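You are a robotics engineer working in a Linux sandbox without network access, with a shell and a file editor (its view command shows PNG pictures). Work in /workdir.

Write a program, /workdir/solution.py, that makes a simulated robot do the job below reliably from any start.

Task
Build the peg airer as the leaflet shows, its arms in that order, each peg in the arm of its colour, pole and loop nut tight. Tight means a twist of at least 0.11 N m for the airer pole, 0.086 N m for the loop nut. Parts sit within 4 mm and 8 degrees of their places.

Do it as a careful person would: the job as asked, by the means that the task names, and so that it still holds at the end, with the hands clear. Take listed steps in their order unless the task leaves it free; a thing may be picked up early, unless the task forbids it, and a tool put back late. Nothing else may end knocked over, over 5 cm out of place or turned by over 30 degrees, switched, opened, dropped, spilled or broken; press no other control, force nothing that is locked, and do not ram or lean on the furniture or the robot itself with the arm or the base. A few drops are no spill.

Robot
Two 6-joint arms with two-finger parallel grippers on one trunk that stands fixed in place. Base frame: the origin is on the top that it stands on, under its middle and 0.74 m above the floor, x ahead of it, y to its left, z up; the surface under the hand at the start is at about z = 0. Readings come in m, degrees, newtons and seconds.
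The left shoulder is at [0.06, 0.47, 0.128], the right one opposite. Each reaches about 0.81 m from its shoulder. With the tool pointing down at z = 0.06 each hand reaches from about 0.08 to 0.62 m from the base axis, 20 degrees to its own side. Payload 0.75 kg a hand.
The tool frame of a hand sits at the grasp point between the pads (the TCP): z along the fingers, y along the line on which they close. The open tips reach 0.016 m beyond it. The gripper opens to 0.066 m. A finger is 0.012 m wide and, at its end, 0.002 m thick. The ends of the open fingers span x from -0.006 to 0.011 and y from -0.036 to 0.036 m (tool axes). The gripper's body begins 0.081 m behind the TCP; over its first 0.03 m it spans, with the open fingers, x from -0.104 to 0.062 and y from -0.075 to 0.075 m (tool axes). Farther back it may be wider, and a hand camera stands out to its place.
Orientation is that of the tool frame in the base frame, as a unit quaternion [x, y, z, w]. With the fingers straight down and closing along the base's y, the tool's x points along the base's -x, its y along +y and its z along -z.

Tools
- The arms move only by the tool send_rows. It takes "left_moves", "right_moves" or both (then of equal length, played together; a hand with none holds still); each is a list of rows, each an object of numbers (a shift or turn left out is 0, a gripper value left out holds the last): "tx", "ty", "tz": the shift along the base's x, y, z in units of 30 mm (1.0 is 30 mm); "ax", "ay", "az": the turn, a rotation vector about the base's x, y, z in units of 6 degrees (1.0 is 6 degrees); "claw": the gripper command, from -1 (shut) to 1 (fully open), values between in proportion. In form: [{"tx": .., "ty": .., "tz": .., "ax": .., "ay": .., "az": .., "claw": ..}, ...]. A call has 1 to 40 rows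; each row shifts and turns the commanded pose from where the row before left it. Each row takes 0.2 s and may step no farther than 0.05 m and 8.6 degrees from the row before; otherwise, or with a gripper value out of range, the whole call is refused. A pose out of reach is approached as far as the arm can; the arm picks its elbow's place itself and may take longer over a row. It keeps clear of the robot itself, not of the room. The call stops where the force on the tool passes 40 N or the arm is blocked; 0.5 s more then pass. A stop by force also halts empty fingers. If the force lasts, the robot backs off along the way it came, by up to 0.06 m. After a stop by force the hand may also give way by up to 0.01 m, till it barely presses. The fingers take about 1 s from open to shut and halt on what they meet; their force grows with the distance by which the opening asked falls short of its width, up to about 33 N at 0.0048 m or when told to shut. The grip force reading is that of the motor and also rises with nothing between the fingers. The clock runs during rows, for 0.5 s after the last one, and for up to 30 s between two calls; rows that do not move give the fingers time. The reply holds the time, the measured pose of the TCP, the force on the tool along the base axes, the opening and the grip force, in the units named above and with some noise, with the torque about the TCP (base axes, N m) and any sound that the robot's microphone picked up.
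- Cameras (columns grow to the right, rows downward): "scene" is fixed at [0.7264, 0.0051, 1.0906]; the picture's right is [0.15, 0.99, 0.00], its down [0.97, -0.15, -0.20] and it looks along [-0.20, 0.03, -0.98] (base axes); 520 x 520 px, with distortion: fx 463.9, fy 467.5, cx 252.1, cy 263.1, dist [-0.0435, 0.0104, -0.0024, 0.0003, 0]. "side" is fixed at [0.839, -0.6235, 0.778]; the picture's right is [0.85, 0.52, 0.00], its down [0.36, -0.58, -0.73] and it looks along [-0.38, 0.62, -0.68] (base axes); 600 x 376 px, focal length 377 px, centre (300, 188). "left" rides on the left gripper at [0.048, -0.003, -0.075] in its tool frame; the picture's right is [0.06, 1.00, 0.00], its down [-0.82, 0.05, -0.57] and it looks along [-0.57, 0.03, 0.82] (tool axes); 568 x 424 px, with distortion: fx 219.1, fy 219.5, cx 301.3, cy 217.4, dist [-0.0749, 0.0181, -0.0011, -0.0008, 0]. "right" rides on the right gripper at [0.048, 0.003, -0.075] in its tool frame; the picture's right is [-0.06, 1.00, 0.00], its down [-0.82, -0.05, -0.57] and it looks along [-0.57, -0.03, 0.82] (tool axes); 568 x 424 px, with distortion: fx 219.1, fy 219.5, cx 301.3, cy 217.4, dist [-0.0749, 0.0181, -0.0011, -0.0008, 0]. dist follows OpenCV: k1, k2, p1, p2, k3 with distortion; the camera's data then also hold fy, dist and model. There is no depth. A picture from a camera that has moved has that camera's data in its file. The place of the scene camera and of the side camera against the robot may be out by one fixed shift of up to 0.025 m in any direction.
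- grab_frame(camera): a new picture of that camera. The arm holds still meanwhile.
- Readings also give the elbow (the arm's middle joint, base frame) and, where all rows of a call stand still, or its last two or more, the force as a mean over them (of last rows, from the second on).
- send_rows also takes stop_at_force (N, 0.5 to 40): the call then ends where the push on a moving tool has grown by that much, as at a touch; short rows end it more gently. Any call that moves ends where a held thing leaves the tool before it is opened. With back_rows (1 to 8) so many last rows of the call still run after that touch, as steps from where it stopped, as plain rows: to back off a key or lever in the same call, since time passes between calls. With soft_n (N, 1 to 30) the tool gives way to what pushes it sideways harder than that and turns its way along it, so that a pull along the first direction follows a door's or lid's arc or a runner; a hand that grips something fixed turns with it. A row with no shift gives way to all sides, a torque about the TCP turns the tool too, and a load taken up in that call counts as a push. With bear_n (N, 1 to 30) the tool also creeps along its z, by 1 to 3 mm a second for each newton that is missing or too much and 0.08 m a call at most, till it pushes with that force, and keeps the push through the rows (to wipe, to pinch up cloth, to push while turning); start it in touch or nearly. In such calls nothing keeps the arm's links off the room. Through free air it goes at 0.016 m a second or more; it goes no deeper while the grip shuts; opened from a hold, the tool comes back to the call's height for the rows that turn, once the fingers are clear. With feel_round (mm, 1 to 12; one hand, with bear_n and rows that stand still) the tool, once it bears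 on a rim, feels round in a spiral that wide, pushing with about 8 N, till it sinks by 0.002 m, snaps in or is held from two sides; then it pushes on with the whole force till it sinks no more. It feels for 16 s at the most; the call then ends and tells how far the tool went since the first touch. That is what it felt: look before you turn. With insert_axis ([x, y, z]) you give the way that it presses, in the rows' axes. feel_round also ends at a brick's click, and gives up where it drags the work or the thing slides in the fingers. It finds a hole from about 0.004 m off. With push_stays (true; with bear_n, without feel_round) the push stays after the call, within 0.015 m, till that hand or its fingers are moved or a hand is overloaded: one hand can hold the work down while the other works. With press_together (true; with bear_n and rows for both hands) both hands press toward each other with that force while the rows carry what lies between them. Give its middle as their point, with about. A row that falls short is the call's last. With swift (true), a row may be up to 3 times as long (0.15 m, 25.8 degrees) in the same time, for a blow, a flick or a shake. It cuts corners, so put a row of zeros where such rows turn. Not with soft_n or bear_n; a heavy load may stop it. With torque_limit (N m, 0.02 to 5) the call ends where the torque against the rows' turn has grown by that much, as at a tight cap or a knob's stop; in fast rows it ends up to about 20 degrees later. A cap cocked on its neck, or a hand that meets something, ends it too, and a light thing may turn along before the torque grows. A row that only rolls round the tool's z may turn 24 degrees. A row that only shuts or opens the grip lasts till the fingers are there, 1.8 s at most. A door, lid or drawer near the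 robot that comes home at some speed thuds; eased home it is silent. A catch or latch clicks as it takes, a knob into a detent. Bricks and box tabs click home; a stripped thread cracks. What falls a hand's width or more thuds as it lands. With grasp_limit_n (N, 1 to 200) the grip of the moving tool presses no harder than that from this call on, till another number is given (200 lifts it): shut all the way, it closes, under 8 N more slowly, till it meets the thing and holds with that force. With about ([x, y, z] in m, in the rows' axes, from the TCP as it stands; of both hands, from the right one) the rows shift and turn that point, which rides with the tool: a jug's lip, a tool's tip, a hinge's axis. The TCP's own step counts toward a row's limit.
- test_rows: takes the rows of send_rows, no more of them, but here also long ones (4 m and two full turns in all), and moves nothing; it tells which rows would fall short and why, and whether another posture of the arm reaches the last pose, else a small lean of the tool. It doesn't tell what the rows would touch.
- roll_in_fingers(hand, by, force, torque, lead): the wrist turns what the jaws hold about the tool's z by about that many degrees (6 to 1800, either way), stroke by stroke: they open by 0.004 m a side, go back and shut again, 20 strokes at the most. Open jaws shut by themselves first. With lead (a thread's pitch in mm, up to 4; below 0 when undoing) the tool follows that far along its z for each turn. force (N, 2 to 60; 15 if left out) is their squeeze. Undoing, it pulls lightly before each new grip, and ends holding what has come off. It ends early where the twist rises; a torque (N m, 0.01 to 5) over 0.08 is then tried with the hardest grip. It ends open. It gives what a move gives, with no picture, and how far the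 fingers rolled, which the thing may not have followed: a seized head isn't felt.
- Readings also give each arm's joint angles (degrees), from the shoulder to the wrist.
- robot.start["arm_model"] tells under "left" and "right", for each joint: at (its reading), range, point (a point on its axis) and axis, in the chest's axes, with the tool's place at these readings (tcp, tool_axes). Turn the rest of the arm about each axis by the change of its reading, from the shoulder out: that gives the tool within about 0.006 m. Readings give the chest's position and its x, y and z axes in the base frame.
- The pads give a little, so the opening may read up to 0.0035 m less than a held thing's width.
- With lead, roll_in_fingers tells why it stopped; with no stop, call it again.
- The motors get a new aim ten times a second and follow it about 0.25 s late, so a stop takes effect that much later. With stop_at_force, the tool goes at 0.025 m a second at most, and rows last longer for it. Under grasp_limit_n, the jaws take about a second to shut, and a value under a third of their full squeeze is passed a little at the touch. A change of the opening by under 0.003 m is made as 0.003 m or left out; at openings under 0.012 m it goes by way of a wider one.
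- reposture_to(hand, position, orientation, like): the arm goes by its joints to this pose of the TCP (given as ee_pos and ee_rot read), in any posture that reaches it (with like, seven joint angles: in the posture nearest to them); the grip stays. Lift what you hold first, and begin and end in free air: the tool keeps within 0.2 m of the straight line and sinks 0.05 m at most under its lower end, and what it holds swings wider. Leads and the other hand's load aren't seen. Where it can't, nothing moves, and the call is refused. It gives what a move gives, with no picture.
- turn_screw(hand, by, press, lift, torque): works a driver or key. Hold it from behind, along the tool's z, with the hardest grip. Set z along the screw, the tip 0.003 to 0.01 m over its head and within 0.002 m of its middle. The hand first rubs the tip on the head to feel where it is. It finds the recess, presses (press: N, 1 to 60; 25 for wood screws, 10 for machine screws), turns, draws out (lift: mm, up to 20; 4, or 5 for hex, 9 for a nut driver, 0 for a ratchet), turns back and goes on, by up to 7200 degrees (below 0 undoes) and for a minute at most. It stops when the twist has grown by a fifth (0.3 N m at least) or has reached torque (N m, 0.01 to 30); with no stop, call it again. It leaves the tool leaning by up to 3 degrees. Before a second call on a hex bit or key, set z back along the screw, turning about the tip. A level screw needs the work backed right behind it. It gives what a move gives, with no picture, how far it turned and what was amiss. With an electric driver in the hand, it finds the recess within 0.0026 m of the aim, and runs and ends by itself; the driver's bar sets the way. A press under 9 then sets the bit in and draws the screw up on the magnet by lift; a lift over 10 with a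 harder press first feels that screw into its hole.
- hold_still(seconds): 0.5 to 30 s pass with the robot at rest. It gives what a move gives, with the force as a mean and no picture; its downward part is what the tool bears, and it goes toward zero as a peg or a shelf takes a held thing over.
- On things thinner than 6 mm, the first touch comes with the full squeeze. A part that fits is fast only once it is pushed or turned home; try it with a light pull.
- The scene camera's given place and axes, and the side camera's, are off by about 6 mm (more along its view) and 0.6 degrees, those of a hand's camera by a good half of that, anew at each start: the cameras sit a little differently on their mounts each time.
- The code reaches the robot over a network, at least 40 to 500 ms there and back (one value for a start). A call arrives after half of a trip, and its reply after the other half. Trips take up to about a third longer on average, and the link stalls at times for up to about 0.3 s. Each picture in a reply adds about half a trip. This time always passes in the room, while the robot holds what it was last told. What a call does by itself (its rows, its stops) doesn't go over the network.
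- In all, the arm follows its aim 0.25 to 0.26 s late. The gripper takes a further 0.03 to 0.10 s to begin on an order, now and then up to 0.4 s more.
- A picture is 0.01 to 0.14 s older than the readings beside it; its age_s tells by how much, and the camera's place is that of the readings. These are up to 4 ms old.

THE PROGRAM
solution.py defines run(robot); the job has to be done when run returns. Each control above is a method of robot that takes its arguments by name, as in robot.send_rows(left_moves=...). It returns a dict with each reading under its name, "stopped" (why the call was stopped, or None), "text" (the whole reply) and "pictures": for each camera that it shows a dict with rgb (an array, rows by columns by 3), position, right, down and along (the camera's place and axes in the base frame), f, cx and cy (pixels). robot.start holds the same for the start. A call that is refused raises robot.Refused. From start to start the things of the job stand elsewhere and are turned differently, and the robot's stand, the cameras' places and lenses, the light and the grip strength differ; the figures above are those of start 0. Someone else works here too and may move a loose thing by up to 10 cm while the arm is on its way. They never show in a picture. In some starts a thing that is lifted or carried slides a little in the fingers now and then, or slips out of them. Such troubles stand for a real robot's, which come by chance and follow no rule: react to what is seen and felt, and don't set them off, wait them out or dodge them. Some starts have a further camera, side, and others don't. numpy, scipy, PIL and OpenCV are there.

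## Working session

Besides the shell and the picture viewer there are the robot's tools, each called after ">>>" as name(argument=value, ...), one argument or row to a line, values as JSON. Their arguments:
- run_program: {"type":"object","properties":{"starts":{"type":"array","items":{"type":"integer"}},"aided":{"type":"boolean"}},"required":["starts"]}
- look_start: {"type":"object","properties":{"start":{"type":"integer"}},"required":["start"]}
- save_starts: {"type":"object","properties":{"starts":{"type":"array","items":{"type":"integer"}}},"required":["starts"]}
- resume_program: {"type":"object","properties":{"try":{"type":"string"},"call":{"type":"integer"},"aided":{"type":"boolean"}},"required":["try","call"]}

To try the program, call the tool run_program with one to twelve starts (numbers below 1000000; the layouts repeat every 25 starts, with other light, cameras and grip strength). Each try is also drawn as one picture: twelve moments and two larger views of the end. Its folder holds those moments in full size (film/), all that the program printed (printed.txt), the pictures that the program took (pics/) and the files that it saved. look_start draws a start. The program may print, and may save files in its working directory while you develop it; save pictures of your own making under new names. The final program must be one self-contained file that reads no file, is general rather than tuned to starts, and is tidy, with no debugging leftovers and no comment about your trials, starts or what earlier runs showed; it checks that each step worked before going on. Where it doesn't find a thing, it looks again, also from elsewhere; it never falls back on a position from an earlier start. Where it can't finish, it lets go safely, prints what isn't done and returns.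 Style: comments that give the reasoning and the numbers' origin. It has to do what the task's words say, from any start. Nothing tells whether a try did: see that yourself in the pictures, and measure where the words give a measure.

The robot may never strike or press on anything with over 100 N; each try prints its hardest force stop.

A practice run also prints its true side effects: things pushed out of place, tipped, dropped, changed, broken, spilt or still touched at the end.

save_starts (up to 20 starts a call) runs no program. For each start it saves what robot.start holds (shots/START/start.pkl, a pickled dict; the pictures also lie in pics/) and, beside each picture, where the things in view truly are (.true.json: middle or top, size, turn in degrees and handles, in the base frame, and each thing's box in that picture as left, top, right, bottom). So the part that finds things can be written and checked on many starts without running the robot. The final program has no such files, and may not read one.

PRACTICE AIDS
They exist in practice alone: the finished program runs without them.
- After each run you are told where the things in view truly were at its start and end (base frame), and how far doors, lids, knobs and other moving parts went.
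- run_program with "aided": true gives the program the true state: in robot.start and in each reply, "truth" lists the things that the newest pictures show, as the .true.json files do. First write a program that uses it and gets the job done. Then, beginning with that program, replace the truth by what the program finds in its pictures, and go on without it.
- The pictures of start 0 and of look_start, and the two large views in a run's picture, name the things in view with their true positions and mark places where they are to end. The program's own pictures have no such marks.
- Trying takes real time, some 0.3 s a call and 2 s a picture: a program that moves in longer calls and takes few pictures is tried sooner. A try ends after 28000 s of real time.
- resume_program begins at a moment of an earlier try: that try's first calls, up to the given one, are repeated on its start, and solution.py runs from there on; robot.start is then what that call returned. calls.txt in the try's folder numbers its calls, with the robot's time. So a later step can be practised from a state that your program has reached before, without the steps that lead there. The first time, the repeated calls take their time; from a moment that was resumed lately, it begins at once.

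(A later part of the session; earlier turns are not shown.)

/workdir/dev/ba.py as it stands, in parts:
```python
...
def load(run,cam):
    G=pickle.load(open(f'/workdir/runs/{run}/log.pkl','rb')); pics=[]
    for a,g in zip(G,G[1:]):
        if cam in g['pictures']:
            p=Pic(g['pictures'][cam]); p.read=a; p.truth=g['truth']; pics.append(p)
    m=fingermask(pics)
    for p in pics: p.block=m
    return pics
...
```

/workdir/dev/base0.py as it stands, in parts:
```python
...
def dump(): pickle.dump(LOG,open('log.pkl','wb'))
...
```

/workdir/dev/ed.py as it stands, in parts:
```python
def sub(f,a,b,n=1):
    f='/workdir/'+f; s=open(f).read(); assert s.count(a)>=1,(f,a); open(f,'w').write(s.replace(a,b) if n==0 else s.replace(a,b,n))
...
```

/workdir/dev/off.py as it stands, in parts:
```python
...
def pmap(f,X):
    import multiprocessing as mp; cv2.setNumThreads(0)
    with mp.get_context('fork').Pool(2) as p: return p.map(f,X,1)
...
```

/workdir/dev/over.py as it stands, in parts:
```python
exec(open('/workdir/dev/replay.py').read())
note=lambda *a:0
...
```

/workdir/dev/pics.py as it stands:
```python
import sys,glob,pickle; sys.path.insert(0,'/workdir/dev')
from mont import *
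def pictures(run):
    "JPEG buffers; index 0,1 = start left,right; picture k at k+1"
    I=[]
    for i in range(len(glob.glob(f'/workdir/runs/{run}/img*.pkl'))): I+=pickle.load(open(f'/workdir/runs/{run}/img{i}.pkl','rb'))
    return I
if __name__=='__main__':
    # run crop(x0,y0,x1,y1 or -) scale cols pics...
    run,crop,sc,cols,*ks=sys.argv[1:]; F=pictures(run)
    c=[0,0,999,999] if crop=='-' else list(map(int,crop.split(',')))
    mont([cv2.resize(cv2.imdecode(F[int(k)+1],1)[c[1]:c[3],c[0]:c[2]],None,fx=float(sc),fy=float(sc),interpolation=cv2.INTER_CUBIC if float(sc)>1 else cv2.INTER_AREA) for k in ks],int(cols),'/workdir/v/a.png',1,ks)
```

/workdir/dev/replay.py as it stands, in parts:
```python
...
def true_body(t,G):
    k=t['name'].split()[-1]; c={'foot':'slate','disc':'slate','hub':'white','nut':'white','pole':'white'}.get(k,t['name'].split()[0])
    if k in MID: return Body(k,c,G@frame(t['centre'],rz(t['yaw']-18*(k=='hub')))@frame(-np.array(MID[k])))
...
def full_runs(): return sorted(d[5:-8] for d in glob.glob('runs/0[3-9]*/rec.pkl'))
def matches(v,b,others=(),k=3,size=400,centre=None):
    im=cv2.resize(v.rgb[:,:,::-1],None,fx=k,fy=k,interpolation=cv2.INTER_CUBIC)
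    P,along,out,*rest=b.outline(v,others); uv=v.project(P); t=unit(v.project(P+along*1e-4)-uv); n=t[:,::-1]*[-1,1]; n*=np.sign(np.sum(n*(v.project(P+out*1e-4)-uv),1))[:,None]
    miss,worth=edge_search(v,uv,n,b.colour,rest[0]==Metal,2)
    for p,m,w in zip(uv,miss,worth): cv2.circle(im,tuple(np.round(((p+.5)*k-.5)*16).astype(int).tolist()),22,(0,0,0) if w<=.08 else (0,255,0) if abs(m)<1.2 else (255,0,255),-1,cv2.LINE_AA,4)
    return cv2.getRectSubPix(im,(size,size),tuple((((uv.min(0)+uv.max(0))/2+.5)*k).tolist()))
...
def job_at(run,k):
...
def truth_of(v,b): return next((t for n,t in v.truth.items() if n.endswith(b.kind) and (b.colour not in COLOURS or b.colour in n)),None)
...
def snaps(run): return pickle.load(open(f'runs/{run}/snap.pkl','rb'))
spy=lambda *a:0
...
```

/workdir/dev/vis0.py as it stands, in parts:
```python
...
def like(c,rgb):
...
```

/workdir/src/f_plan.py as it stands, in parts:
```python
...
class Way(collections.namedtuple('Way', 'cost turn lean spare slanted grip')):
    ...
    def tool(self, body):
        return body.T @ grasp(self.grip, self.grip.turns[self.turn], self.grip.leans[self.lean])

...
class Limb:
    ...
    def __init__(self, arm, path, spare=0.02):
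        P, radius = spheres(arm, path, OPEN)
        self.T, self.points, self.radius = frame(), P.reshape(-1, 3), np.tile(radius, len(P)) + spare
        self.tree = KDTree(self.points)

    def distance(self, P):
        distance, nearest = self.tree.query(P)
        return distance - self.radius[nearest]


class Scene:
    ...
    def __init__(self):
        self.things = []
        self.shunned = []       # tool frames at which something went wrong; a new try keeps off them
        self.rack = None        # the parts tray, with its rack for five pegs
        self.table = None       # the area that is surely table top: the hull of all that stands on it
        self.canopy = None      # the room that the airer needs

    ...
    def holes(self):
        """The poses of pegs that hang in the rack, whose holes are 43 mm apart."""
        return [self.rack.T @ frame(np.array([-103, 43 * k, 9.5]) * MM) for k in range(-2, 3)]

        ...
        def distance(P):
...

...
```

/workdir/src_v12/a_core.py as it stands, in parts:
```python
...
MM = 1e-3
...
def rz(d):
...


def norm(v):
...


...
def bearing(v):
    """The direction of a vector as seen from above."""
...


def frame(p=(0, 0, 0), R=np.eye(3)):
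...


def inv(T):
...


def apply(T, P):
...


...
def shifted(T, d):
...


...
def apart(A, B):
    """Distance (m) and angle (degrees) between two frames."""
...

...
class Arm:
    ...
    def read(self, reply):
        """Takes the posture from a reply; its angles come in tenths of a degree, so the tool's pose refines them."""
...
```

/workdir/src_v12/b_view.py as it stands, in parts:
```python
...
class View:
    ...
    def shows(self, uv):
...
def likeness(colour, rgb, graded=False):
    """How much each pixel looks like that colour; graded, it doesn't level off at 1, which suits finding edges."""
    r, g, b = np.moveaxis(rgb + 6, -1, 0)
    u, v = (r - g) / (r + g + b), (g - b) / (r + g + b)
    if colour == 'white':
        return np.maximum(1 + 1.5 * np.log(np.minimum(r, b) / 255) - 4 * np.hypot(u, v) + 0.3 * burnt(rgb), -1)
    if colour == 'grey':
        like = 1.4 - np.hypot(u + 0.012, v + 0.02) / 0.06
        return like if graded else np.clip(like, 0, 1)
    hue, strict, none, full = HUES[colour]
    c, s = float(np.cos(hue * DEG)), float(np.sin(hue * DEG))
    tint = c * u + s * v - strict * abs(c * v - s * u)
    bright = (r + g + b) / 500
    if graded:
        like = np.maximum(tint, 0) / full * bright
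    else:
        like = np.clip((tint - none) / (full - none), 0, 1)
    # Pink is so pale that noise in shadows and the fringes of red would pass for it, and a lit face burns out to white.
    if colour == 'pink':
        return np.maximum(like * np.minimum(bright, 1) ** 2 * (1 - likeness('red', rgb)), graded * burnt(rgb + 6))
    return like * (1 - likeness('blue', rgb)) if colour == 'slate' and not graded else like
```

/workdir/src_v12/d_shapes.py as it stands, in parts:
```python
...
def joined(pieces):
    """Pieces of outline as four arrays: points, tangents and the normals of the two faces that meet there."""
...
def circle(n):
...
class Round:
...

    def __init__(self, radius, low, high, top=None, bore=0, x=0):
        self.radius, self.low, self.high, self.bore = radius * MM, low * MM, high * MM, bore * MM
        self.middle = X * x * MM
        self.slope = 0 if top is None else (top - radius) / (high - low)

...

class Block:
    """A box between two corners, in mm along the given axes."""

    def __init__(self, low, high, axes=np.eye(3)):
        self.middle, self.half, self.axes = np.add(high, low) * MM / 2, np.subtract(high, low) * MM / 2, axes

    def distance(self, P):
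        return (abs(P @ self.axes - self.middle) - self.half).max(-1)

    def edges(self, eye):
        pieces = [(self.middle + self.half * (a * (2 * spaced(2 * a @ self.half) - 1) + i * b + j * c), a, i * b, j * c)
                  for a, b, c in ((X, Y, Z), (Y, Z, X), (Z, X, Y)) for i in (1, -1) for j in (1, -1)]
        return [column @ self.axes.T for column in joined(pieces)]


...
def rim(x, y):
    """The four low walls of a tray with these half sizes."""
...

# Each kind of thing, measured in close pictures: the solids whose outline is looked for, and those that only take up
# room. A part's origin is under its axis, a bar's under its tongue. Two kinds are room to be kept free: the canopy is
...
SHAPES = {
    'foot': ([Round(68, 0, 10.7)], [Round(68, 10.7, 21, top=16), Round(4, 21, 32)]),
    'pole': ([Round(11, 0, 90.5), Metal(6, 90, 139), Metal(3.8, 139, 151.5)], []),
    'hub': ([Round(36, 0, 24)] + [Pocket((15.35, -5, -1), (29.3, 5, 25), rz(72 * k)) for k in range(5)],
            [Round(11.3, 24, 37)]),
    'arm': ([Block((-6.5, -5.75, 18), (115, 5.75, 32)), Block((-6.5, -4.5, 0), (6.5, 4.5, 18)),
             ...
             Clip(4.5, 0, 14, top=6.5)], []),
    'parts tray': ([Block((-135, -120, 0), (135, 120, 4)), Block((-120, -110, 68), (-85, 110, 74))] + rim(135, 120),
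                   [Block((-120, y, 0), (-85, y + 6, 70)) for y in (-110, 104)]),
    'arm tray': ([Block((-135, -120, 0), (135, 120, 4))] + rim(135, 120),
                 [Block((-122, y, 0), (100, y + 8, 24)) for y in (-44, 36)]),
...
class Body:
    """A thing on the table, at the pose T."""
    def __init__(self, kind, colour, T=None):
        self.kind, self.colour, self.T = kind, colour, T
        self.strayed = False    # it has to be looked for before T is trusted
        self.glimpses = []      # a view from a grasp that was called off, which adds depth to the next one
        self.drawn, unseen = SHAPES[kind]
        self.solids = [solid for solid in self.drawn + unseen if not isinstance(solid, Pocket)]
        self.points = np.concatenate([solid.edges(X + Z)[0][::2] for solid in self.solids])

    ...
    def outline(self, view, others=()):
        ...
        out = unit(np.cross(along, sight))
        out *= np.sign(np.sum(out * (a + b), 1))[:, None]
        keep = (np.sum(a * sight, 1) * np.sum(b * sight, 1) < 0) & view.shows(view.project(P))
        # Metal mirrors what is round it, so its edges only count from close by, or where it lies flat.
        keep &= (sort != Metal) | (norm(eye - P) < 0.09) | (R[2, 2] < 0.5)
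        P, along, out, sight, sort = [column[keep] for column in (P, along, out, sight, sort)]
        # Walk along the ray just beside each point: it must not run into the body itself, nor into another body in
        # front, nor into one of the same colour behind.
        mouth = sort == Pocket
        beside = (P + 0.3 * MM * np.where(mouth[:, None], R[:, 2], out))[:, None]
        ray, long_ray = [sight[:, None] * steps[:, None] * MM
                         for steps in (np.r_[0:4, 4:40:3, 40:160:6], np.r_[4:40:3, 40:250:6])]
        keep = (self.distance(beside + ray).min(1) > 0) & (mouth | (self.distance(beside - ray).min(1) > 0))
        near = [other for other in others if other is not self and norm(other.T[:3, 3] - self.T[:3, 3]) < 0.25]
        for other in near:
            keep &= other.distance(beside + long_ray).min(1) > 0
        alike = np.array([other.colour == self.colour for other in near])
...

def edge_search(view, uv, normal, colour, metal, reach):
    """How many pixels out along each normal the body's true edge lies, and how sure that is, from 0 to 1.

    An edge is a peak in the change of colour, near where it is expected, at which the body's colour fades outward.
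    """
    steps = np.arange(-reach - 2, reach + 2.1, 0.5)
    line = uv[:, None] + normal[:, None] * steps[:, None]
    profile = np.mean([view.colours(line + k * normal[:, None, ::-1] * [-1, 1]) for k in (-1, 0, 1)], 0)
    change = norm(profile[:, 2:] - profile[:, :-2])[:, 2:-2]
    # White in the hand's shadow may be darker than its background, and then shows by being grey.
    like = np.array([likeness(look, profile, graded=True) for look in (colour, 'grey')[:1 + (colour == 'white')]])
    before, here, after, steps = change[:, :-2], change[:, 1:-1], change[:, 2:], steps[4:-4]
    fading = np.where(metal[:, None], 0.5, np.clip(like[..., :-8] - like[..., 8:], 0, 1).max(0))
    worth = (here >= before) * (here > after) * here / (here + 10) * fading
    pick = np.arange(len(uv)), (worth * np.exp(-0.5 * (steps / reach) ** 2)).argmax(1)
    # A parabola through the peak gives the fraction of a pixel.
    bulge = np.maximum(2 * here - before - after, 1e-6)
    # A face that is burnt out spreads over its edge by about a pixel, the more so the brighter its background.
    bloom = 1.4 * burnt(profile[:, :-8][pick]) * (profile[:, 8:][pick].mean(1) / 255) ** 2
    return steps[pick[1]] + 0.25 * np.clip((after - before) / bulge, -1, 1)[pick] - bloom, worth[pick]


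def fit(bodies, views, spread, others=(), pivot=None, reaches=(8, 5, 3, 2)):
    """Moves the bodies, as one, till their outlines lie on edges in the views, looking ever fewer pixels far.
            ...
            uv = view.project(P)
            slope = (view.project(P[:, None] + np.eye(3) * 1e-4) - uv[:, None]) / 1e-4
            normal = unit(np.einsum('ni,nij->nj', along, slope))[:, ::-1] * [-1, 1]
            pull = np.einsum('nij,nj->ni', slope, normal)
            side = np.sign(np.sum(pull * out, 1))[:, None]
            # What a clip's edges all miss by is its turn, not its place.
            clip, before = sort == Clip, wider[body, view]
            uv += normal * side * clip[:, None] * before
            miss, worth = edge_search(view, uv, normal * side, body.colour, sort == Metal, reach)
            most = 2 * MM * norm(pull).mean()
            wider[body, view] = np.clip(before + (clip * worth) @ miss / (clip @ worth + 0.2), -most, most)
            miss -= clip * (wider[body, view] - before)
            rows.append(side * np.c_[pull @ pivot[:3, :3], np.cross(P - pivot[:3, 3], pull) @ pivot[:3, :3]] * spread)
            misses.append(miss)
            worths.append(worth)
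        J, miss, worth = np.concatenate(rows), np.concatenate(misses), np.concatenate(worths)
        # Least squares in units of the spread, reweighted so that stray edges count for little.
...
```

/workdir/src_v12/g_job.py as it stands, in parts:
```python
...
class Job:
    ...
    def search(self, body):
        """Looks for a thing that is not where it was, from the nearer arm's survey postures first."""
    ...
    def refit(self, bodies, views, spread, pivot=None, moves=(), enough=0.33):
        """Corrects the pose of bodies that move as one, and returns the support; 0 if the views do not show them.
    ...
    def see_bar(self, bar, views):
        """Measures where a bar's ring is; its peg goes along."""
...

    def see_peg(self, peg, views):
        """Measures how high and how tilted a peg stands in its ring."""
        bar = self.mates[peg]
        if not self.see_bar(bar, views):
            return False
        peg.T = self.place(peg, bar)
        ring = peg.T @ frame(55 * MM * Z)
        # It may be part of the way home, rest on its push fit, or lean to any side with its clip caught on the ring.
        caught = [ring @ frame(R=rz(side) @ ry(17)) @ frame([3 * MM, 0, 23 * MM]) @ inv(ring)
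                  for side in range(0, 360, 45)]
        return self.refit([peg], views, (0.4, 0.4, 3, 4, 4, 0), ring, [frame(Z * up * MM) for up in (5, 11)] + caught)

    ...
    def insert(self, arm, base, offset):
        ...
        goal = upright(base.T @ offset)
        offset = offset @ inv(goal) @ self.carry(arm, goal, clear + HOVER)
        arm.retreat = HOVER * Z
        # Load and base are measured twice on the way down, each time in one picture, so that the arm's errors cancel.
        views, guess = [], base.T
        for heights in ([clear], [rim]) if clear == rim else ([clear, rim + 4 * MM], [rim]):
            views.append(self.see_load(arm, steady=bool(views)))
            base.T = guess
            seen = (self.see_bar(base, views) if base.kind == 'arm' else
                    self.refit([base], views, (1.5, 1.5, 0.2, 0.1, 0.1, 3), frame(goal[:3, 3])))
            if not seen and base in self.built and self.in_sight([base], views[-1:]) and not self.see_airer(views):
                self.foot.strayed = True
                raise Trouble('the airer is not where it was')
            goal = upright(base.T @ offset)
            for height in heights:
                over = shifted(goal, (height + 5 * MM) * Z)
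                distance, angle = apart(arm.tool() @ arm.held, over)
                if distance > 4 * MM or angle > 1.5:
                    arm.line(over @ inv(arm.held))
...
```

```bash
cd /workdir && cp -r src src_v13 && python3 - <<'E'
exec(open('/workdir/dev/ed.py').read())
sub(D,'''    def __init__(self, radius, low, high, top=None, bore=0, x=0):''','''    def __init__(self, radius, low, high, top=None, bore=0, x=0, y=0):''')
sub(D,'self.middle = X * x * MM','self.middle = np.array([x, y, 0]) * MM')
sub(D,'''class Block:
''','''class Hole(Round):
    """A round hole, of which only the mouth shows."""

    def edges(self, eye):
        U = circle(32)
        return joined([(self.middle + U * self.radius + Z * self.high, np.cross(Z, U), Z - 0.01 * U, -Z - 0.01 * U)])


class Block:
''')
sub(D,"mouth = sort == Pocket","mouth = (sort == Pocket) | (sort == Hole)")
sub(D,"not isinstance(solid, Pocket)","not isinstance(solid, (Pocket, Hole))")
sub(D,"def edge_search(view, uv, normal, colour, metal, reach):","def edge_search(view, uv, normal, colour, sort, reach):")
sub(D,"    fading = np.where(metal[:, None], 0.5, np.clip(like[..., :-8] - like[..., 8:], 0, 1).max(0))\n",
"""    # A hole in the rack has the rack's own colour, and shows by being darker.
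    like[:, sort == Hole] = 2 * np.log(profile[sort == Hole].sum(-1) + 18)
    fading = np.where(sort[:, None] == Metal, 0.5, np.clip(like[..., :-8] - like[..., 8:], 0, 1).max(0))
""")
sub(D,"body.colour, sort == Metal, reach)","body.colour, sort, reach)")
sub('dev/replay.py',"rest[0]==Metal","rest[0]")
E
grep -n "edge_search" src/*.py dev/*.py
cat > /tmp/t56.py <<'E'
exec(open('/workdir/dev/replay.py').read())
import re
note=note_fit=lambda *a:0
cases=[]
for f in sorted(glob.glob('runs/04[89]*/log.txt')+glob.glob('runs/05*/log.txt')):
    L=open(f).read().split('\n')
    for i,l in enumerate(L):
        if ' seat ' in l and any('parts tray' in x for x in L[i-2:i]):
            t=[x for x in L[i-6:i] if 'parts tray' in x][-1]
            cases.append((f[5:-8],int(t.split()[2][1:]),int(l.split()[4]),eval(re.search(r'\[\[.*\]\]',l)[0])[0]))
pickle.dump(cases,open('/tmp/rackcases.pkl','wb'))
def one(c):
    run,k,n,s=c
    J,v=job_at(run,k-1); b=J.trays[0]; v.arm.load.T=v.arm.tool(v.q)@v.arm.gripped
    t=truth_of(v,b); T0=true_body(dict(t,name='x parts tray'),np.eye(4)) if 0 else None
    Tt=inv(J.G)@frame(t['centre'],rz(t['yaw']))@frame([0,0,-.037])
    if Tt[0,0]*b.T[0,0]+Tt[1,0]*b.T[1,0]<0.9:
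        a=round((bearing(b.T[:3,0])-bearing(Tt[:3,0]))/90)*90; Tt=Tt@frame(R=rz(a))
    T0=b.T; out=[]
    for r in (9.8,10.2,10.6,11.0):
        b.T=T0; b.drawn=[Hole(r,68,74,x=-103,y=43*i) for i in range(-2,3)]
        sup,cnt=fit([b],[v],(3,3,.2,.1,.1,2),J.scene.things,T0@frame([-.103,0,.074]),(14,8,5,3,2))
        out.append((round(sup,2),(apply(inv(Tt)@b.T,[-.103,0,.074])/MM-[-103,0,74]).round(1).tolist()))
    return run,k,n,cnt,out
for r in pmap(one,cases): print(*r)
E
time python3 /tmp/t56.py
```

```text
src/d_shapes.py:197:def edge_search(view, uv, normal, colour, sort, reach):
src/d_shapes.py:246:            miss, worth = edge_search(view, uv, normal * side, body.colour, sort, reach)
dev/replay.py:51:    miss,worth=edge_search(v,uv,n,b.colour,rest[0],2)
048_start2 27 9 161 [(np.float64(0.54), [-0.2, 0.6, 0.0]), (np.float64(0.8), [-0.3, 0.1, 0.0]), (np.float64(0.97), [-0.2, -0.1, -0.0]), (np.float64(0.91), [-0.2, -0.2, -0.0])]
048_start2 31 8 40 [(np.float64(0.62), [-1.0, -0.2, 0.1]), (np.float64(0.79), [-0.6, -0.4, 0.1]), (np.float64(0.85), [-0.3, -0.5, 0.1]), (np.float64(0.8), [0.1, -0.6, 0.1])]
048_start503 27 13 159 [(np.float64(0.49), [0.5, -0.7, 0.0]), (np.float64(0.69), [0.3, -0.3, 0.0]), (np.float64(0.91), [0.1, -0.0, 0.0]), (np.float64(0.89), [0.0, 0.1, -0.0])]
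048_start503 31 8 117 [(np.float64(0.46), [0.8, -0.6, 0.1]), (np.float64(0.67), [0.3, -0.8, 0.1]), (np.float64(0.85), [-0.1, -0.9, 0.1]), (np.float64(0.84), [-0.4, -1.0, 0.1])]
048_start511 27 8 160 [(np.float64(0.55), [0.7, -1.0, 0.0]), (np.float64(0.73), [0.5, -0.7, 0.0]), (np.float64(0.82), [0.3, -0.4, 0.0]), (np.float64(0.78), [0.1, -0.1, -0.0])]
048_start523 27 15 113 [(np.float64(0.46), [1.9, -0.6, 0.0]), (np.float64(0.69), [1.5, -0.7, 0.0]), (np.float64(0.86), [1.1, -0.7, 0.0]), (np.float64(0.84), [0.7, -0.7, -0.0])]
048_start551 27 9 165 [(np.float64(0.51), [0.6, -0.7, 0.0]), (np.float64(0.81), [0.1, -0.9, 0.1]), (np.float64(0.92), [0.0, -0.9, -0.0]), (np.float64(0.78), [-0.4, -1.1, -0.0])]
048_start551 31 10 65 [(np.float64(0.58), [0.6, -0.6, 0.0]), (np.float64(0.78), [0.8, -0.2, 0.0]), (np.float64(0.92), [0.8, 0.1, 0.0]), (np.float64(0.89), [1.2, 0.4, 0.0])]
048_start551 35 9 40 [(np.float64(0.45), [-1.4, -0.2, 0.1]), (np.float64(0.49), [-1.0, -0.1, 0.1]), (np.float64(0.66), [-0.7, 0.1, 0.1]), (np.float64(0.6), [-0.4, -0.0, 0.1])]
048_start9 27 8 159 [(np.float64(0.51), [0.3, -0.5, 0.0]), (np.float64(0.77), [0.2, -0.1, 0.0]), (np.float64(0.92), [0.0, 0.1, 0.0]), (np.float64(0.87), [-0.1, 0.3, -0.0])]
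049_start109 27 8 160 [(np.float64(0.52), [0.7, -0.8, 0.0]), (np.float64(0.78), [0.5, -0.4, 0.0]), (np.float64(0.92), [0.3, -0.2, 0.0]), (np.float64(0.92), [0.2, -0.1, -0.0])]
049_start117 27 17 121 [(np.float64(0.47), [0.2, 1.2, 0.0]), (np.float64(0.61), [0.3, 0.7, 0.0]), (np.float64(0.96), [0.1, 0.2, 0.0]), (np.float64(0.95), [-0.1, 0.0, -0.0])]
049_start117 31 9 128 [(np.float64(0.43), [0.4, -1.4, 0.1]), (np.float64(0.8), [-0.0, -0.9, 0.1]), (np.float64(0.91), [-0.1, -0.9, 0.0]), (np.float64(0.9), [-0.3, -0.9, 0.0])]
050_start600 27 8 163 [(np.float64(0.74), [-0.7, -1.1, 0.0]), (np.float64(0.81), [-0.3, -0.8, 0.0]), (np.float64(0.93), [0.0, -0.6, 0.0]), (np.float64(0.89), [0.4, -0.5, 0.0])]
050_start600 99 9 78 [(np.float64(0.53), [-1.5, 0.4, 0.1]), (np.float64(0.9), [-1.1, 0.6, 0.1]), (np.float64(0.94), [-0.7, 0.7, 0.1]), (np.float64(0.92), [-0.3, 0.8, 0.1])]
050_start600 142 9 115 [(np.float64(0.91), [-0.7, 0.5, 0.5]), (np.float64(0.95), [-0.3, 0.5, 0.5]), (np.float64(0.92), [-0.2, 0.6, 0.5]), (np.float64(0.86), [-0.1, 0.8, 0.6])]
050_start601 27 9 162 [(np.float64(0.51), [-0.9, -0.5, 0.0]), (np.float64(0.75), [-0.4, -0.8, 0.1]), (np.float64(0.83), [-0.3, -1.0, 0.1]), (np.float64(0.77), [0.1, -1.1, -0.0])]
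050_start601 31 8 63 [(np.float64(0.67), [-0.5, -0.1, 0.1]), (np.float64(0.86), [-0.3, 0.1, 0.1]), (np.float64(0.86), [0.0, 0.1, 0.1]), (np.float64(0.73), [0.4, 0.2, 0.1])]
050_start601 35 8 44 [(np.float64(0.57), [-1.7, 0.1, 0.2]), (np.float64(0.64), [-1.4, -0.0, 0.2]), (np.float64(0.59), [-1.3, 0.2, 0.2]), (np.float64(0.27), [-1.8, -1.3, 0.2])]
050_start602 27 9 159 [(np.float64(0.45), [0.2, 0.0, 0.1]), (np.float64(0.72), [-0.2, -0.4, 0.1]), (np.float64(0.91), [-0.3, -0.6, 0.0]), (np.float64(0.85), [-0.6, -0.7, -0.1])]
050_start602 31 10 43 [(np.float64(0.56), [-1.5, 0.8, 0.1]), (np.float64(0.55), [-1.0, 0.8, 0.1]), (np.float64(0.71), [-0.6, 0.9, 0.1]), (np.float64(0.7), [-0.3, 1.0, 0.1])]
050_start603 27 8 161 [(np.float64(0.48), [0.5, -0.2, 0.0]), (np.float64(0.65), [0.3, 0.2, 0.0]), (np.float64(0.88), [0.1, 0.5, -0.0]), (np.float64(0.84), [0.0, 0.8, -0.1])]
050_start603 31 17 111 [(np.float64(0.46), [1.1, -1.3, 0.1]), (np.float64(0.67), [0.6, -1.1, 0.1]), (np.float64(0.75), [0.3, -1.0, 0.1]), (np.float64(0.73), [-0.1, -0.9, 0.1])]
050_start604 27 9 96 [(np.float64(0.55), [-0.8, -0.8, 0.0]), (np.float64(0.7), [-0.8, -0.3, 0.0]), (np.float64(0.93), [-0.6, -0.0, -0.0]), (np.float64(0.89), [-0.8, -0.1, -0.0])]
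050_start605 27 10 140 [(np.float64(0.41), [0.6, 0.4, 0.0]), (np.float64(0.51), [0.1, 0.6, -0.0]), (np.float64(0.8), [-0.3, 0.8, -0.1]), (np.float64(0.74), [-0.6, 0.9, -0.1])]
050_start605 31 9 144 [(np.float64(0.4), [0.3, -1.0, 0.2]), (np.float64(0.65), [-0.2, -0.7, 0.2]), (np.float64(0.77), [-0.5, -0.7, 0.1]), (np.float64(0.76), [-0.9, -0.9, 0.1])]
050_start606 27 7 162 [(np.float64(0.69), [0.9, -2.2, 0.0]), (np.float64(0.78), [0.9, -1.8, 0.0]), (np.float64(0.86), [0.8, -1.4, 0.0]), (np.float64(0.87), [0.7, -1.0, 0.0])]
050_start606 33 9 129 [(np.float64(0.48), [1.1, -0.3, 0.1]), (np.float64(0.72), [0.6, -0.3, 0.1]), (np.float64(0.96), [0.1, -0.3, 0.1]), (np.float64(0.96), [-0.1, -0.4, 0.1])]
050_start609 27 12 161 [(np.float64(0.59), [0.8, -1.2, 0.0]), (np.float64(0.87), [0.6, -0.8, 0.1]), (np.float64(0.96), [0.4, -0.5, 0.1]), (np.float64(0.94), [0.3, -0.3, -0.0])]
050_start611 27 10 160 [(np.float64(0.51), [0.4, -1.0, 0.0]), (np.float64(0.78), [0.2, -0.6, 0.0]), (np.float64(0.91), [-0.0, -0.4, -0.0]), (np.float64(0.86), [-0.1, -0.3, -0.0])]
051_start612 27 10 145 [(np.float64(0.48), [0.3, -0.9, 0.0]), (np.float64(0.67), [0.2, -0.6, 0.0]), (np.float64(0.84), [0.0, -0.5, -0.0]), (np.float64(0.77), [-0.0, -0.6, -0.0])]
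051_start613 27 15 159 [(np.float64(0.5), [0.6, 0.2, 0.0]), (np.float64(0.78), [0.4, 0.6, 0.0]), (np.float64(0.92), [0.2, 0.8, -0.0]), (np.float64(0.86), [0.2, 1.0, -0.1])]
051_start615 27 10 160 [(np.float64(0.55), [0.5, -1.5, 0.0]), (np.float64(0.79), [0.4, -1.1, 0.0]), (np.float64(0.96), [0.2, -0.8, 0.0]), (np.float64(0.96), [0.2, -0.7, -0.0])]
051_start617 27 8 129 [(np.float64(0.43), [0.8, 1.1, 0.0]), (np.float64(0.5), [0.5, 0.7, 0.0]), (np.float64(0.85), [0.3, 0.2, 0.1]), (np.float64(0.86), [0.2, 0.0, -0.0])]
051_start617 92 13 98 [(np.float64(0.69), [2.8, -1.6, 0.1]), (np.float64(0.65), [2.3, -1.9, 0.1]), (np.float64(0.65), [2.2, -1.9, 0.1]), (np.float64(0.55), [2.5, -1.9, 0.1])]
051_start619 27 23 142 [(np.float64(0.41), [1.1, -0.5, -0.0]), (np.float64(0.56), [0.7, -0.4, 0.0]), (np.float64(0.86), [0.2, -0.2, 0.1]), (np.float64(0.82), [-0.0, 0.1, 0.0])]
051_start619 31 8 74 [(np.float64(0.34), [-2.1, 0.4, 0.1]), (np.float64(0.48), [-1.2, 0.3, 0.2]), (np.float64(0.77), [-0.3, 0.2, 0.2]), (np.float64(0.84), [-0.4, 0.1, 0.1])]
051_start619 37 9 85 [(np.float64(0.47), [-2.4, -0.8, 0.1]), (np.float64(0.65), [-2.1, -0.3, 0.1]), (np.float64(0.86), [-1.6, -0.1, 0.2]), (np.float64(0.86), [-1.1, 0.0, 0.1])]
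051_start621 27 8 107 [(np.float64(0.41), [0.7, 0.1, 0.0]), (np.float64(0.65), [0.2, 0.1, 0.0]), (np.float64(0.78), [-0.2, 0.2, 0.0]), (np.float64(0.78), [-0.5, 0.3, -0.0])]
051_start621 31 8 96 [(np.float64(0.44), [1.1, 0.1, 0.2]), (np.float64(0.64), [0.8, 0.5, 0.2]), (np.float64(0.85), [0.4, 0.6, 0.2]), (np.float64(0.81), [-0.1, 0.7, 0.2])]
051_start622 27 9 104 [(np.float64(0.4), [2.1, 0.1, 0.0]), (np.float64(0.51), [1.6, 0.0, 0.0]), (np.float64(0.74), [1.2, 0.1, 0.0]), (np.float64(0.74), [0.8, 0.2, -0.0])]
051_start623 27 10 120 [(np.float64(0.47), [0.3, -0.1, 0.0]), (np.float64(0.68), [0.6, -0.5, 0.0]), (np.float64(0.93), [0.7, -0.9, -0.0]), (np.float64(0.92), [0.7, -1.1, -0.0])]
real	1m8.959s
user	2m8.781s
sys	0m4.297s
```

```bash
cd /workdir && cat > /tmp/t57.py <<'E'
exec(open('/workdir/dev/replay.py').read())
note=note_fit=lambda *a:0
cases=pickle.load(open('/tmp/rackcases.pkl','rb'))
H=[Hole(10.7,68,74,x=-103,y=43*i) for i in range(-2,3)]
def tray(x,y,lo=0): return [Block((-x,-y,lo),(x,y,4)),Block((-120,-110,68),(-85,110,74))]+rim(x,y)
def one(c):
    run,k,n,s=c
    J,v=job_at(run,k-1); b=J.trays[0]; v.arm.load.T=v.arm.tool(v.q)@v.arm.gripped
    t=truth_of(v,b)
    Tt=inv(J.G)@frame(t['centre'],rz(t['yaw']))@frame([0,0,-.037])
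    a=round((bearing(b.T[:3,0])-bearing(Tt[:3,0]))/90)*90; Tt=Tt@frame(R=rz(a))
    T0=b.T; out=[]
    h=min(J.scene.holes(),key=lambda T:norm((T-v.arm.load.T)[:2,3])); hl=apply(inv(T0),h[:3,3])*[1,1,0]+[0,0,.074]
    for D,mv in ((H,0),(tray(135,120),0),(H+tray(135,120),0),(tray(133,120),0),(tray(133,118),0),(H+tray(133,119),0),(H+tray(133,119),[5,5,0]),(H+tray(133,119),[-5,-5,0])):
        b.T=shifted(T0,np.ones(3)*mv*MM); b.drawn=D
        sup,cnt=fit([b],[v],(3,3,.2,.1,.1,3),J.scene.things,frame(h[:3,3]),(14,8,5,3,2))
        out.append(np.r_[sup,((apply(inv(Tt)@b.T,hl)-hl)/MM)[:2]])
    return np.array(out)
R=np.array(pmap(one,cases)); np.set_printoptions(precision=2,suppress=True)
d=R[:,:,1:]-R[:,:1,1:]
for i in range(R.shape[1]): print(i,'sup',np.percentile(R[:,i,0],[0,10,50]),'err',R[:,i,1:].mean(0),R[:,i,1:].std(0),'vs holes',d[:,i].mean(0),np.sort(norm(d[:,i]))[-5:])
E
time python3 /tmp/t57.py
```

```text
0 sup [0.57 0.74 0.87] err [ 0.   -0.22] [0.8  0.62] vs holes [0. 0.] [0. 0. 0. 0. 0.]
1 sup [0.45 0.52 0.61] err [ 1.31 -0.56] [1.33 1.02] vs holes [ 1.31 -0.34] [2.64 2.7  2.76 3.16 3.21]
2 sup [0.54 0.61 0.7 ] err [ 0.25 -0.27] [0.87 0.68] vs holes [ 0.25 -0.06] [1.78 1.92 1.97 2.48 2.79]
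3 sup [0.38 0.51 0.62] err [-0.15 -0.4 ] [2.29 1.15] vs holes [-0.15 -0.19] [3.51 3.8  4.06 4.24 9.73]
4 sup [0.   0.27 0.53] err [-0.6  -0.19] [1.82 1.33] vs holes [-0.6   0.03] [2.87 3.14 3.55 3.62 8.38]
5 sup [0.5  0.69 0.81] err [-0.02 -0.22] [0.81 0.63] vs holes [-0.02 -0.  ] [0.07 0.07 0.13 0.15 0.48]
6 sup [0.35 0.66 0.81] err [ 0.2  -0.15] [1.24 0.63] vs holes [0.2  0.07] [0.71 0.73 0.9  0.91 3.52]
7 sup [0.04 0.63 0.82] err [-1.04 -0.8 ] [2.89 1.64] vs holes [-1.05 -0.59] [ 3.69  8.48 10.47 12.01 13.08]
real	1m20.411s
user	2m35.200s
sys	0m2.549s
```

```bash
cd /workdir && python3 - <<'E'
exec(open('/workdir/dev/ed.py').read())
sub(D,"def edge_search(view, uv, normal, colour, sort, reach):","def edge_search(view, uv, normal, colour, metal, reach):")
sub(D,"""    # A hole in the rack has the rack's own colour, and shows by being darker.
    like[:, sort == Hole] = 2 * np.log(profile[sort == Hole].sum(-1) + 18)
    fading = np.where(sort[:, None] == Metal, 0.5,""","    fading = np.where(metal[:, None], 0.5,")
sub(D,"body.colour, sort, reach)","body.colour, sort == Metal, reach)")
sub('dev/replay.py',"b.colour,rest[0],2)","b.colour,rest[0]==Metal,2)")
sub(B,"""    if colour == 'grey':
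""","""    if colour == 'light':
        return 2 * np.log(r + g + b)
    if colour == 'grey':
""")
sub(D,"""    'arm tray': (""","""    'holes': ([Hole(10.7, 68, 74, x=-103, y=43 * k) for k in range(-2, 3)], [SHELF]),
    'arm tray': (""")
sub(D,"Block((-120, -110, 68), (-85, 110, 74))] + rim(135, 120),","SHELF] + rim(135, 120),")
sub(D,"""# Each kind of thing, measured""","""SHELF = Block((-120, -110, 68), (-85, 110, 74))     # the top of the peg rack, which stands on the parts tray
# Each kind of thing, measured""")
sub(F,'''        """The poses of pegs that hang in the rack, whose holes are 43 mm apart."""
        return [self.rack.T @ frame(np.array([-103, 43 * k, 9.5]) * MM) for k in range(-2, 3)]''',
'''        """The poses of pegs that hang in the rack."""
        return [self.rack.T @ frame(hole.middle + 9.5 * MM * Z) for hole in SHAPES['holes'][0]]''')
sub(G,'''    def see_peg(self, peg, views):''','''    def see_rack(self, views):
        """Measures where the rack is: roughly with its tray, then exactly by its holes, which are darker than it."""
        rack = self.scene.rack
        holes = Body('holes', 'light', rack.T)
        for bodies in [holes, rack], [holes]:
            seen = self.refit(bodies, views, (3, 3, 0.2, 0.1, 0.1, 2), self.scene.holes()[2])
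        rack.T = holes.T
        spy('', rack)
        return seen

    def see_peg(self, peg, views):''')
sub(G,'''self.see_bar(base, views) if base.kind == 'arm' else
''','''self.see_bar(base, views) if base.kind == 'arm' else
                    self.see_rack(views) if base is self.scene.rack else
''')
E
cat dev/aid.py | head -60; cat > /tmp/t57.py <<'E'
exec(open('/workdir/dev/replay.py').read())
note=note_fit=lambda *a:0
cases=pickle.load(open('/tmp/rackcases.pkl','rb'))
def one(c):
    run,k,n,s=c
    J,v=job_at(run,k-1); b=J.trays[0]; v.arm.load.T=v.arm.tool(v.q)@v.arm.gripped
    t=truth_of(v,b)
    Tt=inv(J.G)@frame(t['centre'],rz(t['yaw']))@frame([0,0,-.037])
    a=round((bearing(b.T[:3,0])-bearing(Tt[:3,0]))/90)*90; Tt=Tt@frame(R=rz(a))
    T0=b.T; out=[]
    h=min(J.scene.holes(),key=lambda T:norm((T-v.arm.load.T)[:2,3])); hl=apply(inv(T0),h[:3,3])*[1,1,0]+[0,0,.074]
    for mv in (0,[5,5,0],[-5,-5,0],[-8,0,0],[0,8,0],[-14,0,0],[20,20,0],[-30,10,0],None):
        V=[v]
        if mv is None:
            mv=0; w=J.V[k]; V=[v,w]; v.arm.load.T=v.arm.tool(w.q)@v.arm.gripped
        b.T=shifted(T0,np.ones(3)*mv*MM)
        sup=J.see_rack(V)
        out.append(np.r_[sup,((apply(inv(Tt)@b.T,hl)-hl)/MM)[:2]])
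    return np.array(out)
R=np.array(pmap(one,cases)); np.set_printoptions(precision=2,suppress=True)
d=R[:,:,1:]-R[:,:1,1:]
for i in range(R.shape[1]): print(i,'sup',np.percentile(R[:,i,0],[0,10,50]),'err',R[:,i,1:].mean(0),R[:,i,1:].std(0),'bad',(norm(d[:,i])>1).sum(),'their sup',np.sort(R[norm(d[:,i])>1,i,0])[-6:])
E
time python3 /tmp/t57.py
```

```text
import pickle
np.set_printoptions(precision=4, suppress=True, linewidth=200)
DBG=[]; ST={}
def note(*a): print(*[np.round(x,2) if isinstance(x,(np.ndarray,float)) else x for x in a])
CAL0={'left':[-6.86,-1.55,0.01,0.17,-0.47,-0.33,0.88,-0.68,1.27,-1.1,0.58,-0.1,1.87,-1.36,-0.08,0.08,0.08],'right':[-2.08,2.07,-0.33,-0.11,-0.23,1.43,0.17,-0.05,-4.28,-0.58,4.66,3.03,0.86,-4.91,-0.03,0.29,0.25]}
def arms(robot,anchor=(1,1)):
    first=robot.hold_still(seconds=0.5); A=[Arm(robot,n,first) for n in ('left','right')]
    for a,k in zip(A,anchor):
        a.cal=np.array(CAL0[a.name])*np.r_[[MM]*3,[DEG]*8,[MM]*3,[DEG]*3]
        if k: a.anchor()
        else: a.aim=a.q-a.sag
    return A
def truth(robot,cam='side',show=()):
    T={t['name']:t for t in robot.grab_frame(camera=cam)['truth']}
    for n in T:
        if any(s in n for s in show): print('  T',n,T[n]['centre'],T[n]['yaw'],T[n]['tilt'],T[n]['foot_top_z'])
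    return T
def say(a,tag=''):
    r=a.reply; n=a.name
    note(tag,n[0],r['clock'],a.tool()[:3,3]/MM,'F',r[n+'_ft_force'],r[n+'_moment'],'w',round(a.width*1e3,1),'g',r[n+'_grasp_force'],{k:v for k,v in r.items() if not k.startswith(('left','right','chest','text','pictures','truth','clock','stops so','stopped in')) and v})
def at(a,p,lean=0,roll=0,heading=None):
    p=np.array(p,float); return frame(p,pointing(bearing(p-a.shoulder) if heading is None else heading,lean,roll))
def goto(a,T): a.swing(a.joints(T))
def lookat(a,target,dist,heading,elev):
    "camera ray to target at elev degrees below horizontal, 15 deg above the camera axis"
    lean=90-elev-25
    R=pointing(heading,lean); d=rz(heading)@np.array([np.cos(elev*DEG),0,-np.sin(elev*DEG)])
    return frame(np.array(target)-d*dist-R@[0.048,0,-0.075],R)
DBG=[]

TR=[]
def trace(*a): TR.append(np.round(np.r_[a]/MM,1).tolist())
def traced():
    s=f"{len(TR)} {[t[2] for t in TR[::2]]} {TR[-1:]}"; TR.clear(); return s
def note_fit(bodies,support,fits,pivot,poses,before):
    P = frame(before[0][:3, 3]) if pivot is None else pivot
    note('  refit', 'airer' if len(bodies) > 2 else bodies[0], float(support), [round(f[0]) for f in fits] if len(fits) > 1 else '', fits[0][2] - 5, untwist(inv(P) @ poses[0] @ inv(before[0]) @ P) / np.repeat([MM, DEG], 3))
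0 sup [0.55 0.74 0.87] err [-0.07 -0.21] [0.54 0.65] bad 0 their sup []
1 sup [0.56 0.74 0.87] err [-0.07 -0.2 ] [0.53 0.66] bad 0 their sup []
2 sup [0.55 0.74 0.87] err [-0.07 -0.22] [0.54 0.64] bad 0 their sup []
3 sup [0.   0.65 0.87] err [-0.61 -0.29] [2.41 0.7 ] bad 2 their sup [0. 0.]
4 sup [0.6  0.74 0.87] err [-0.07 -0.19] [0.53 0.66] bad 0 their sup []
5 sup [0. 0. 0.] err [-10.08  -0.25] [7.06 1.27] bad 28 their sup [0. 0. 0. 0. 0. 0.]
6 sup [0. 0. 0.] err [19.63 19.42] [2.29 2.04] bad 42 their sup [0. 0. 0. 0. 0. 0.]
7 sup [0. 0. 0.] err [-30.14   9.8 ] [2.11 2.35] bad 42 their sup [0.   0.   0.   0.33 0.34 0.35]
8 sup [0.34 0.58 0.84] err [ 0.13 -0.21] [0.72 0.65] bad 1 their sup [0.34]
real	1m38.913s
user	3m11.654s
sys	0m2.078s
```

```bash
cd /workdir && grep -h "REVIEW" runs/04[3-9]*/log.txt runs/05*/log.txt | awk '{print $5,$6,$7,$8}' | sort | uniq -c | sort -rn | head; cat > /tmp/t58.py <<'E'
exec(open('/workdir/dev/replay.py').read())
seen=set()
for run in sorted(full_runs(),reverse=True):
    lay=int(run.split('start')[1])%25
    if lay in seen: continue
    try: S=snaps(run); s=S[24]
    except Exception: continue
    B=[Body(k,c,T) for k,c,T in s['things']]
    if len(B)<18: continue
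    seen.add(lay)
    tray=[b for b in B if b.kind=='parts tray'][0]; out=[]
    for b in B:
        if b.kind=='peg':
            P=apply(b.T,b.points); L=apply(inv(tray.T),apply(b.T,[0,0,.038]))/MM
            st='rack' if b.T[2,3]>.008 and b.T[2,2]>.9 else 'STAND' if b.T[2,2]>.9 else 'lie'
            if st!='rack': out.append(f"{b.colour[0]} {st} x{P[:,0].mean()/MM:.0f} L{L[:2].round().astype(int).tolist()} g{tray.distance(P).min()/MM:.0f}")
    print(lay,run,f'tray {tray.T[0,3]/MM:.0f} {bearing(tray.T[:3,0]):.0f}',' | '.join(out))
E
python3 /tmp/t58.py | sort -n
```

```text
      2 grey parts tray False
      1 yellow peg True |
      1 white nut False 
      1 red peg False |
      1 red peg False 
      1 pink peg False |
      1 pink peg False 
      1 pink arm False |
      1 green peg False |
0 050_start600 tray 517 -0 r STAND x368 L[-149, 97] g8 | y STAND x475 L[-41, -144] g17 | g STAND x358 L[-158, -43] g17 | b STAND x379 L[-137, -134] g7 | p STAND x657 L[140, -93] g1
1 050_start601 tray 545 6 r STAND x321 L[-216, 97] g68 | y STAND x519 L[-39, -128] g3 | g STAND x582 L[20, -180] g51 | b STAND x459 L[-102, -166] g39 | p STAND x407 L[-126, 139] g12
2 050_start602 tray 508 -0 r lie x361 L[-135, -17] g9 | y STAND x408 L[-99, -153] g27 | g STAND x458 L[-49, -131] g5 | b STAND x612 L[105, -168] g41 | p STAND x366 L[-142, 79] g3
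3 050_start603 tray 529 -1 r lie x649 L[127, 54] g1 | y STAND x482 L[-44, -125] g-0 | g STAND x321 L[-210, 90] g62 | b STAND x670 L[143, -111] g4 | p STAND x440 L[-85, -170] g43
4 050_start604 tray 510 -0 r STAND x476 L[-33, -156] g29 | y STAND x669 L[160, -150] g24 | g STAND x355 L[-155, 55] g14 | b STAND x664 L[155, -222] g89 | p STAND x360 L[-150, -42] g8
5 050_start605 tray 548 -4 r STAND x349 L[-188, -160] g44 | y STAND x354 L[-189, -79] g45 | g STAND x544 L[-13, 129] g3 | b STAND x490 L[-49, -127] g2 | p STAND x443 L[-117, 160] g33
6 050_start606 tray 510 -1 r STAND x566 L[58, -157] g30 | y STAND x415 L[-94, -126] g1 | g STAND x668 L[157, 78] g16 | b STAND x349 L[-160, -144] g21 | p STAND x666 L[156, 25] g15
7 050_start607 tray 512 2 r STAND x427 L[-78, 194] g61 | y STAND x372 L[-141, -18] g1 | b STAND x374 L[-132, 175] g46 | p STAND x496 L[-10, 158] g31
8 050_start608 tray 532 5 r STAND x317 L[-208, 83] g60 | y STAND x389 L[-152, -82] g10 | g STAND x337 L[-195, 12] g51 | b lie x615 L[94, 0] g-0 | p STAND x516 L[-28, -126] g1
9 050_start609 tray 533 6 r STAND x495 L[-51, -136] g9 | y STAND x364 L[-176, -58] g34 | g lie x452 L[-92, -185] g39 | b STAND x666 L[114, -190] g58 | p STAND x357 L[-177, 3] g36
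10 050_start610 tray 527 4 r STAND x432 L[-86, 134] g8 | y STAND x649 L[107, -214] g81 | g STAND x307 L[-212, 126] g64 | b STAND x347 L[-180, 7] g39 | p lie x586 L[59, -119] g1
11 050_start611 tray 509 -0 r STAND x375 L[-133, -177] g48 | y STAND x598 L[90, -163] g36 | g STAND x681 L[173, -113] g32 | b STAND x602 L[93, 151] g24 | p lie x671 L[158, -73] g6
12 051_start612 tray 510 -1 r STAND x628 L[120, -134] g8 | y STAND x580 L[69, 152] g25 | g STAND x443 L[-65, -150] g23 | b STAND x417 L[-95, 159] g32 | p STAND x579 L[71, -146] g20
13 051_start613 tray 532 -6 r lie x651 L[118, 89] g-0 | y STAND x673 L[144, -19] g5 | g STAND x323 L[-221, 103] g74 | b lie x486 L[-63, 117] g-0 | p STAND x376 L[-144, -117] g5
14 051_start614 tray 505 0 r STAND x324 L[-181, 45] g39 | y lie x684 L[167, -182] g52 | g STAND x313 L[-192, 126] g48 | b STAND x681 L[177, -50] g35 | p STAND x474 L[-31, -147] g21
15 051_start615 tray 542 5 r STAND x495 L[-31, 184] g55 | y STAND x362 L[-185, -49] g43 | g STAND x688 L[153, 70] g12 | b STAND x339 L[-195, 100] g51 | p STAND x332 L[-198, 157] g54
16 051_start616 tray 508 -0 r STAND x363 L[-145, -86] g6 | y STAND x327 L[-181, 136] g40 | g lie x663 L[145, 72] g5 | b STAND x352 L[-155, -21] g14 | p STAND x595 L[87, 145] g18
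17 051_start617 tray 531 0 r lie x671 L[130, 50] g3 | y STAND x349 L[-182, -145] g40 | g lie x672 L[131, 3] g3 | b STAND x414 L[-117, 136] g10 | p STAND x420 L[-110, -129] g4
18 051_start618 tray 515 4 r STAND x322 L[-188, 76] g44 | y STAND x368 L[-152, -60] g10 | g STAND x653 L[145, 82] g6 | b STAND x532 L[30, 172] g43 | p STAND x622 L[117, 129] g4
19 051_start619 tray 518 -0 r STAND x491 L[-27, -173] g44 | y STAND x666 L[148, -70] g7 | g STAND x567 L[49, 136] g10 | b STAND x679 L[161, -131] g20 | p STAND x348 L[-170, 52] g29
20 051_start620 tray 511 0 r STAND x538 L[27, -151] g24 | y lie x616 L[107, -14] g-1 | g STAND x348 L[-163, 75] g22 | b STAND x371 L[-140, 140] g14 | p STAND x634 L[124, 143] g17
21 051_start621 tray 472 -2 r STAND x321 L[-152, 58] g11 | y STAND x445 L[-23, -149] g22 | g STAND x303 L[-164, -176] g47 | b STAND x304 L[-170, 113] g29 | p lie x565 L[101, 11] g0
22 051_start622 tray 528 -6 r STAND x373 L[-147, -85] g7 | y STAND x377 L[-154, 19] g12 | g STAND x344 L[-171, -150] g29 | b STAND x559 L[18, 133] g7 | p lie x588 L[80, -128] g5
23 051_start623 tray 496 3 r STAND x631 L[128, -167] g40 | y STAND x321 L[-180, -114] g39 | g STAND x671 L[171, -96] g29 | b STAND x340 L[-150, 137] g12 | p lie x439 L[-56, 135] g7
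24 042_start224 tray 479 2 r STAND x665 L[185, -30] g43 | y STAND x529 L[55, 130] g4 | g STAND x329 L[-146, 117] g7 | b lie x604 L[117, 51] g3 | p STAND x538 L[54, -130] g4
```

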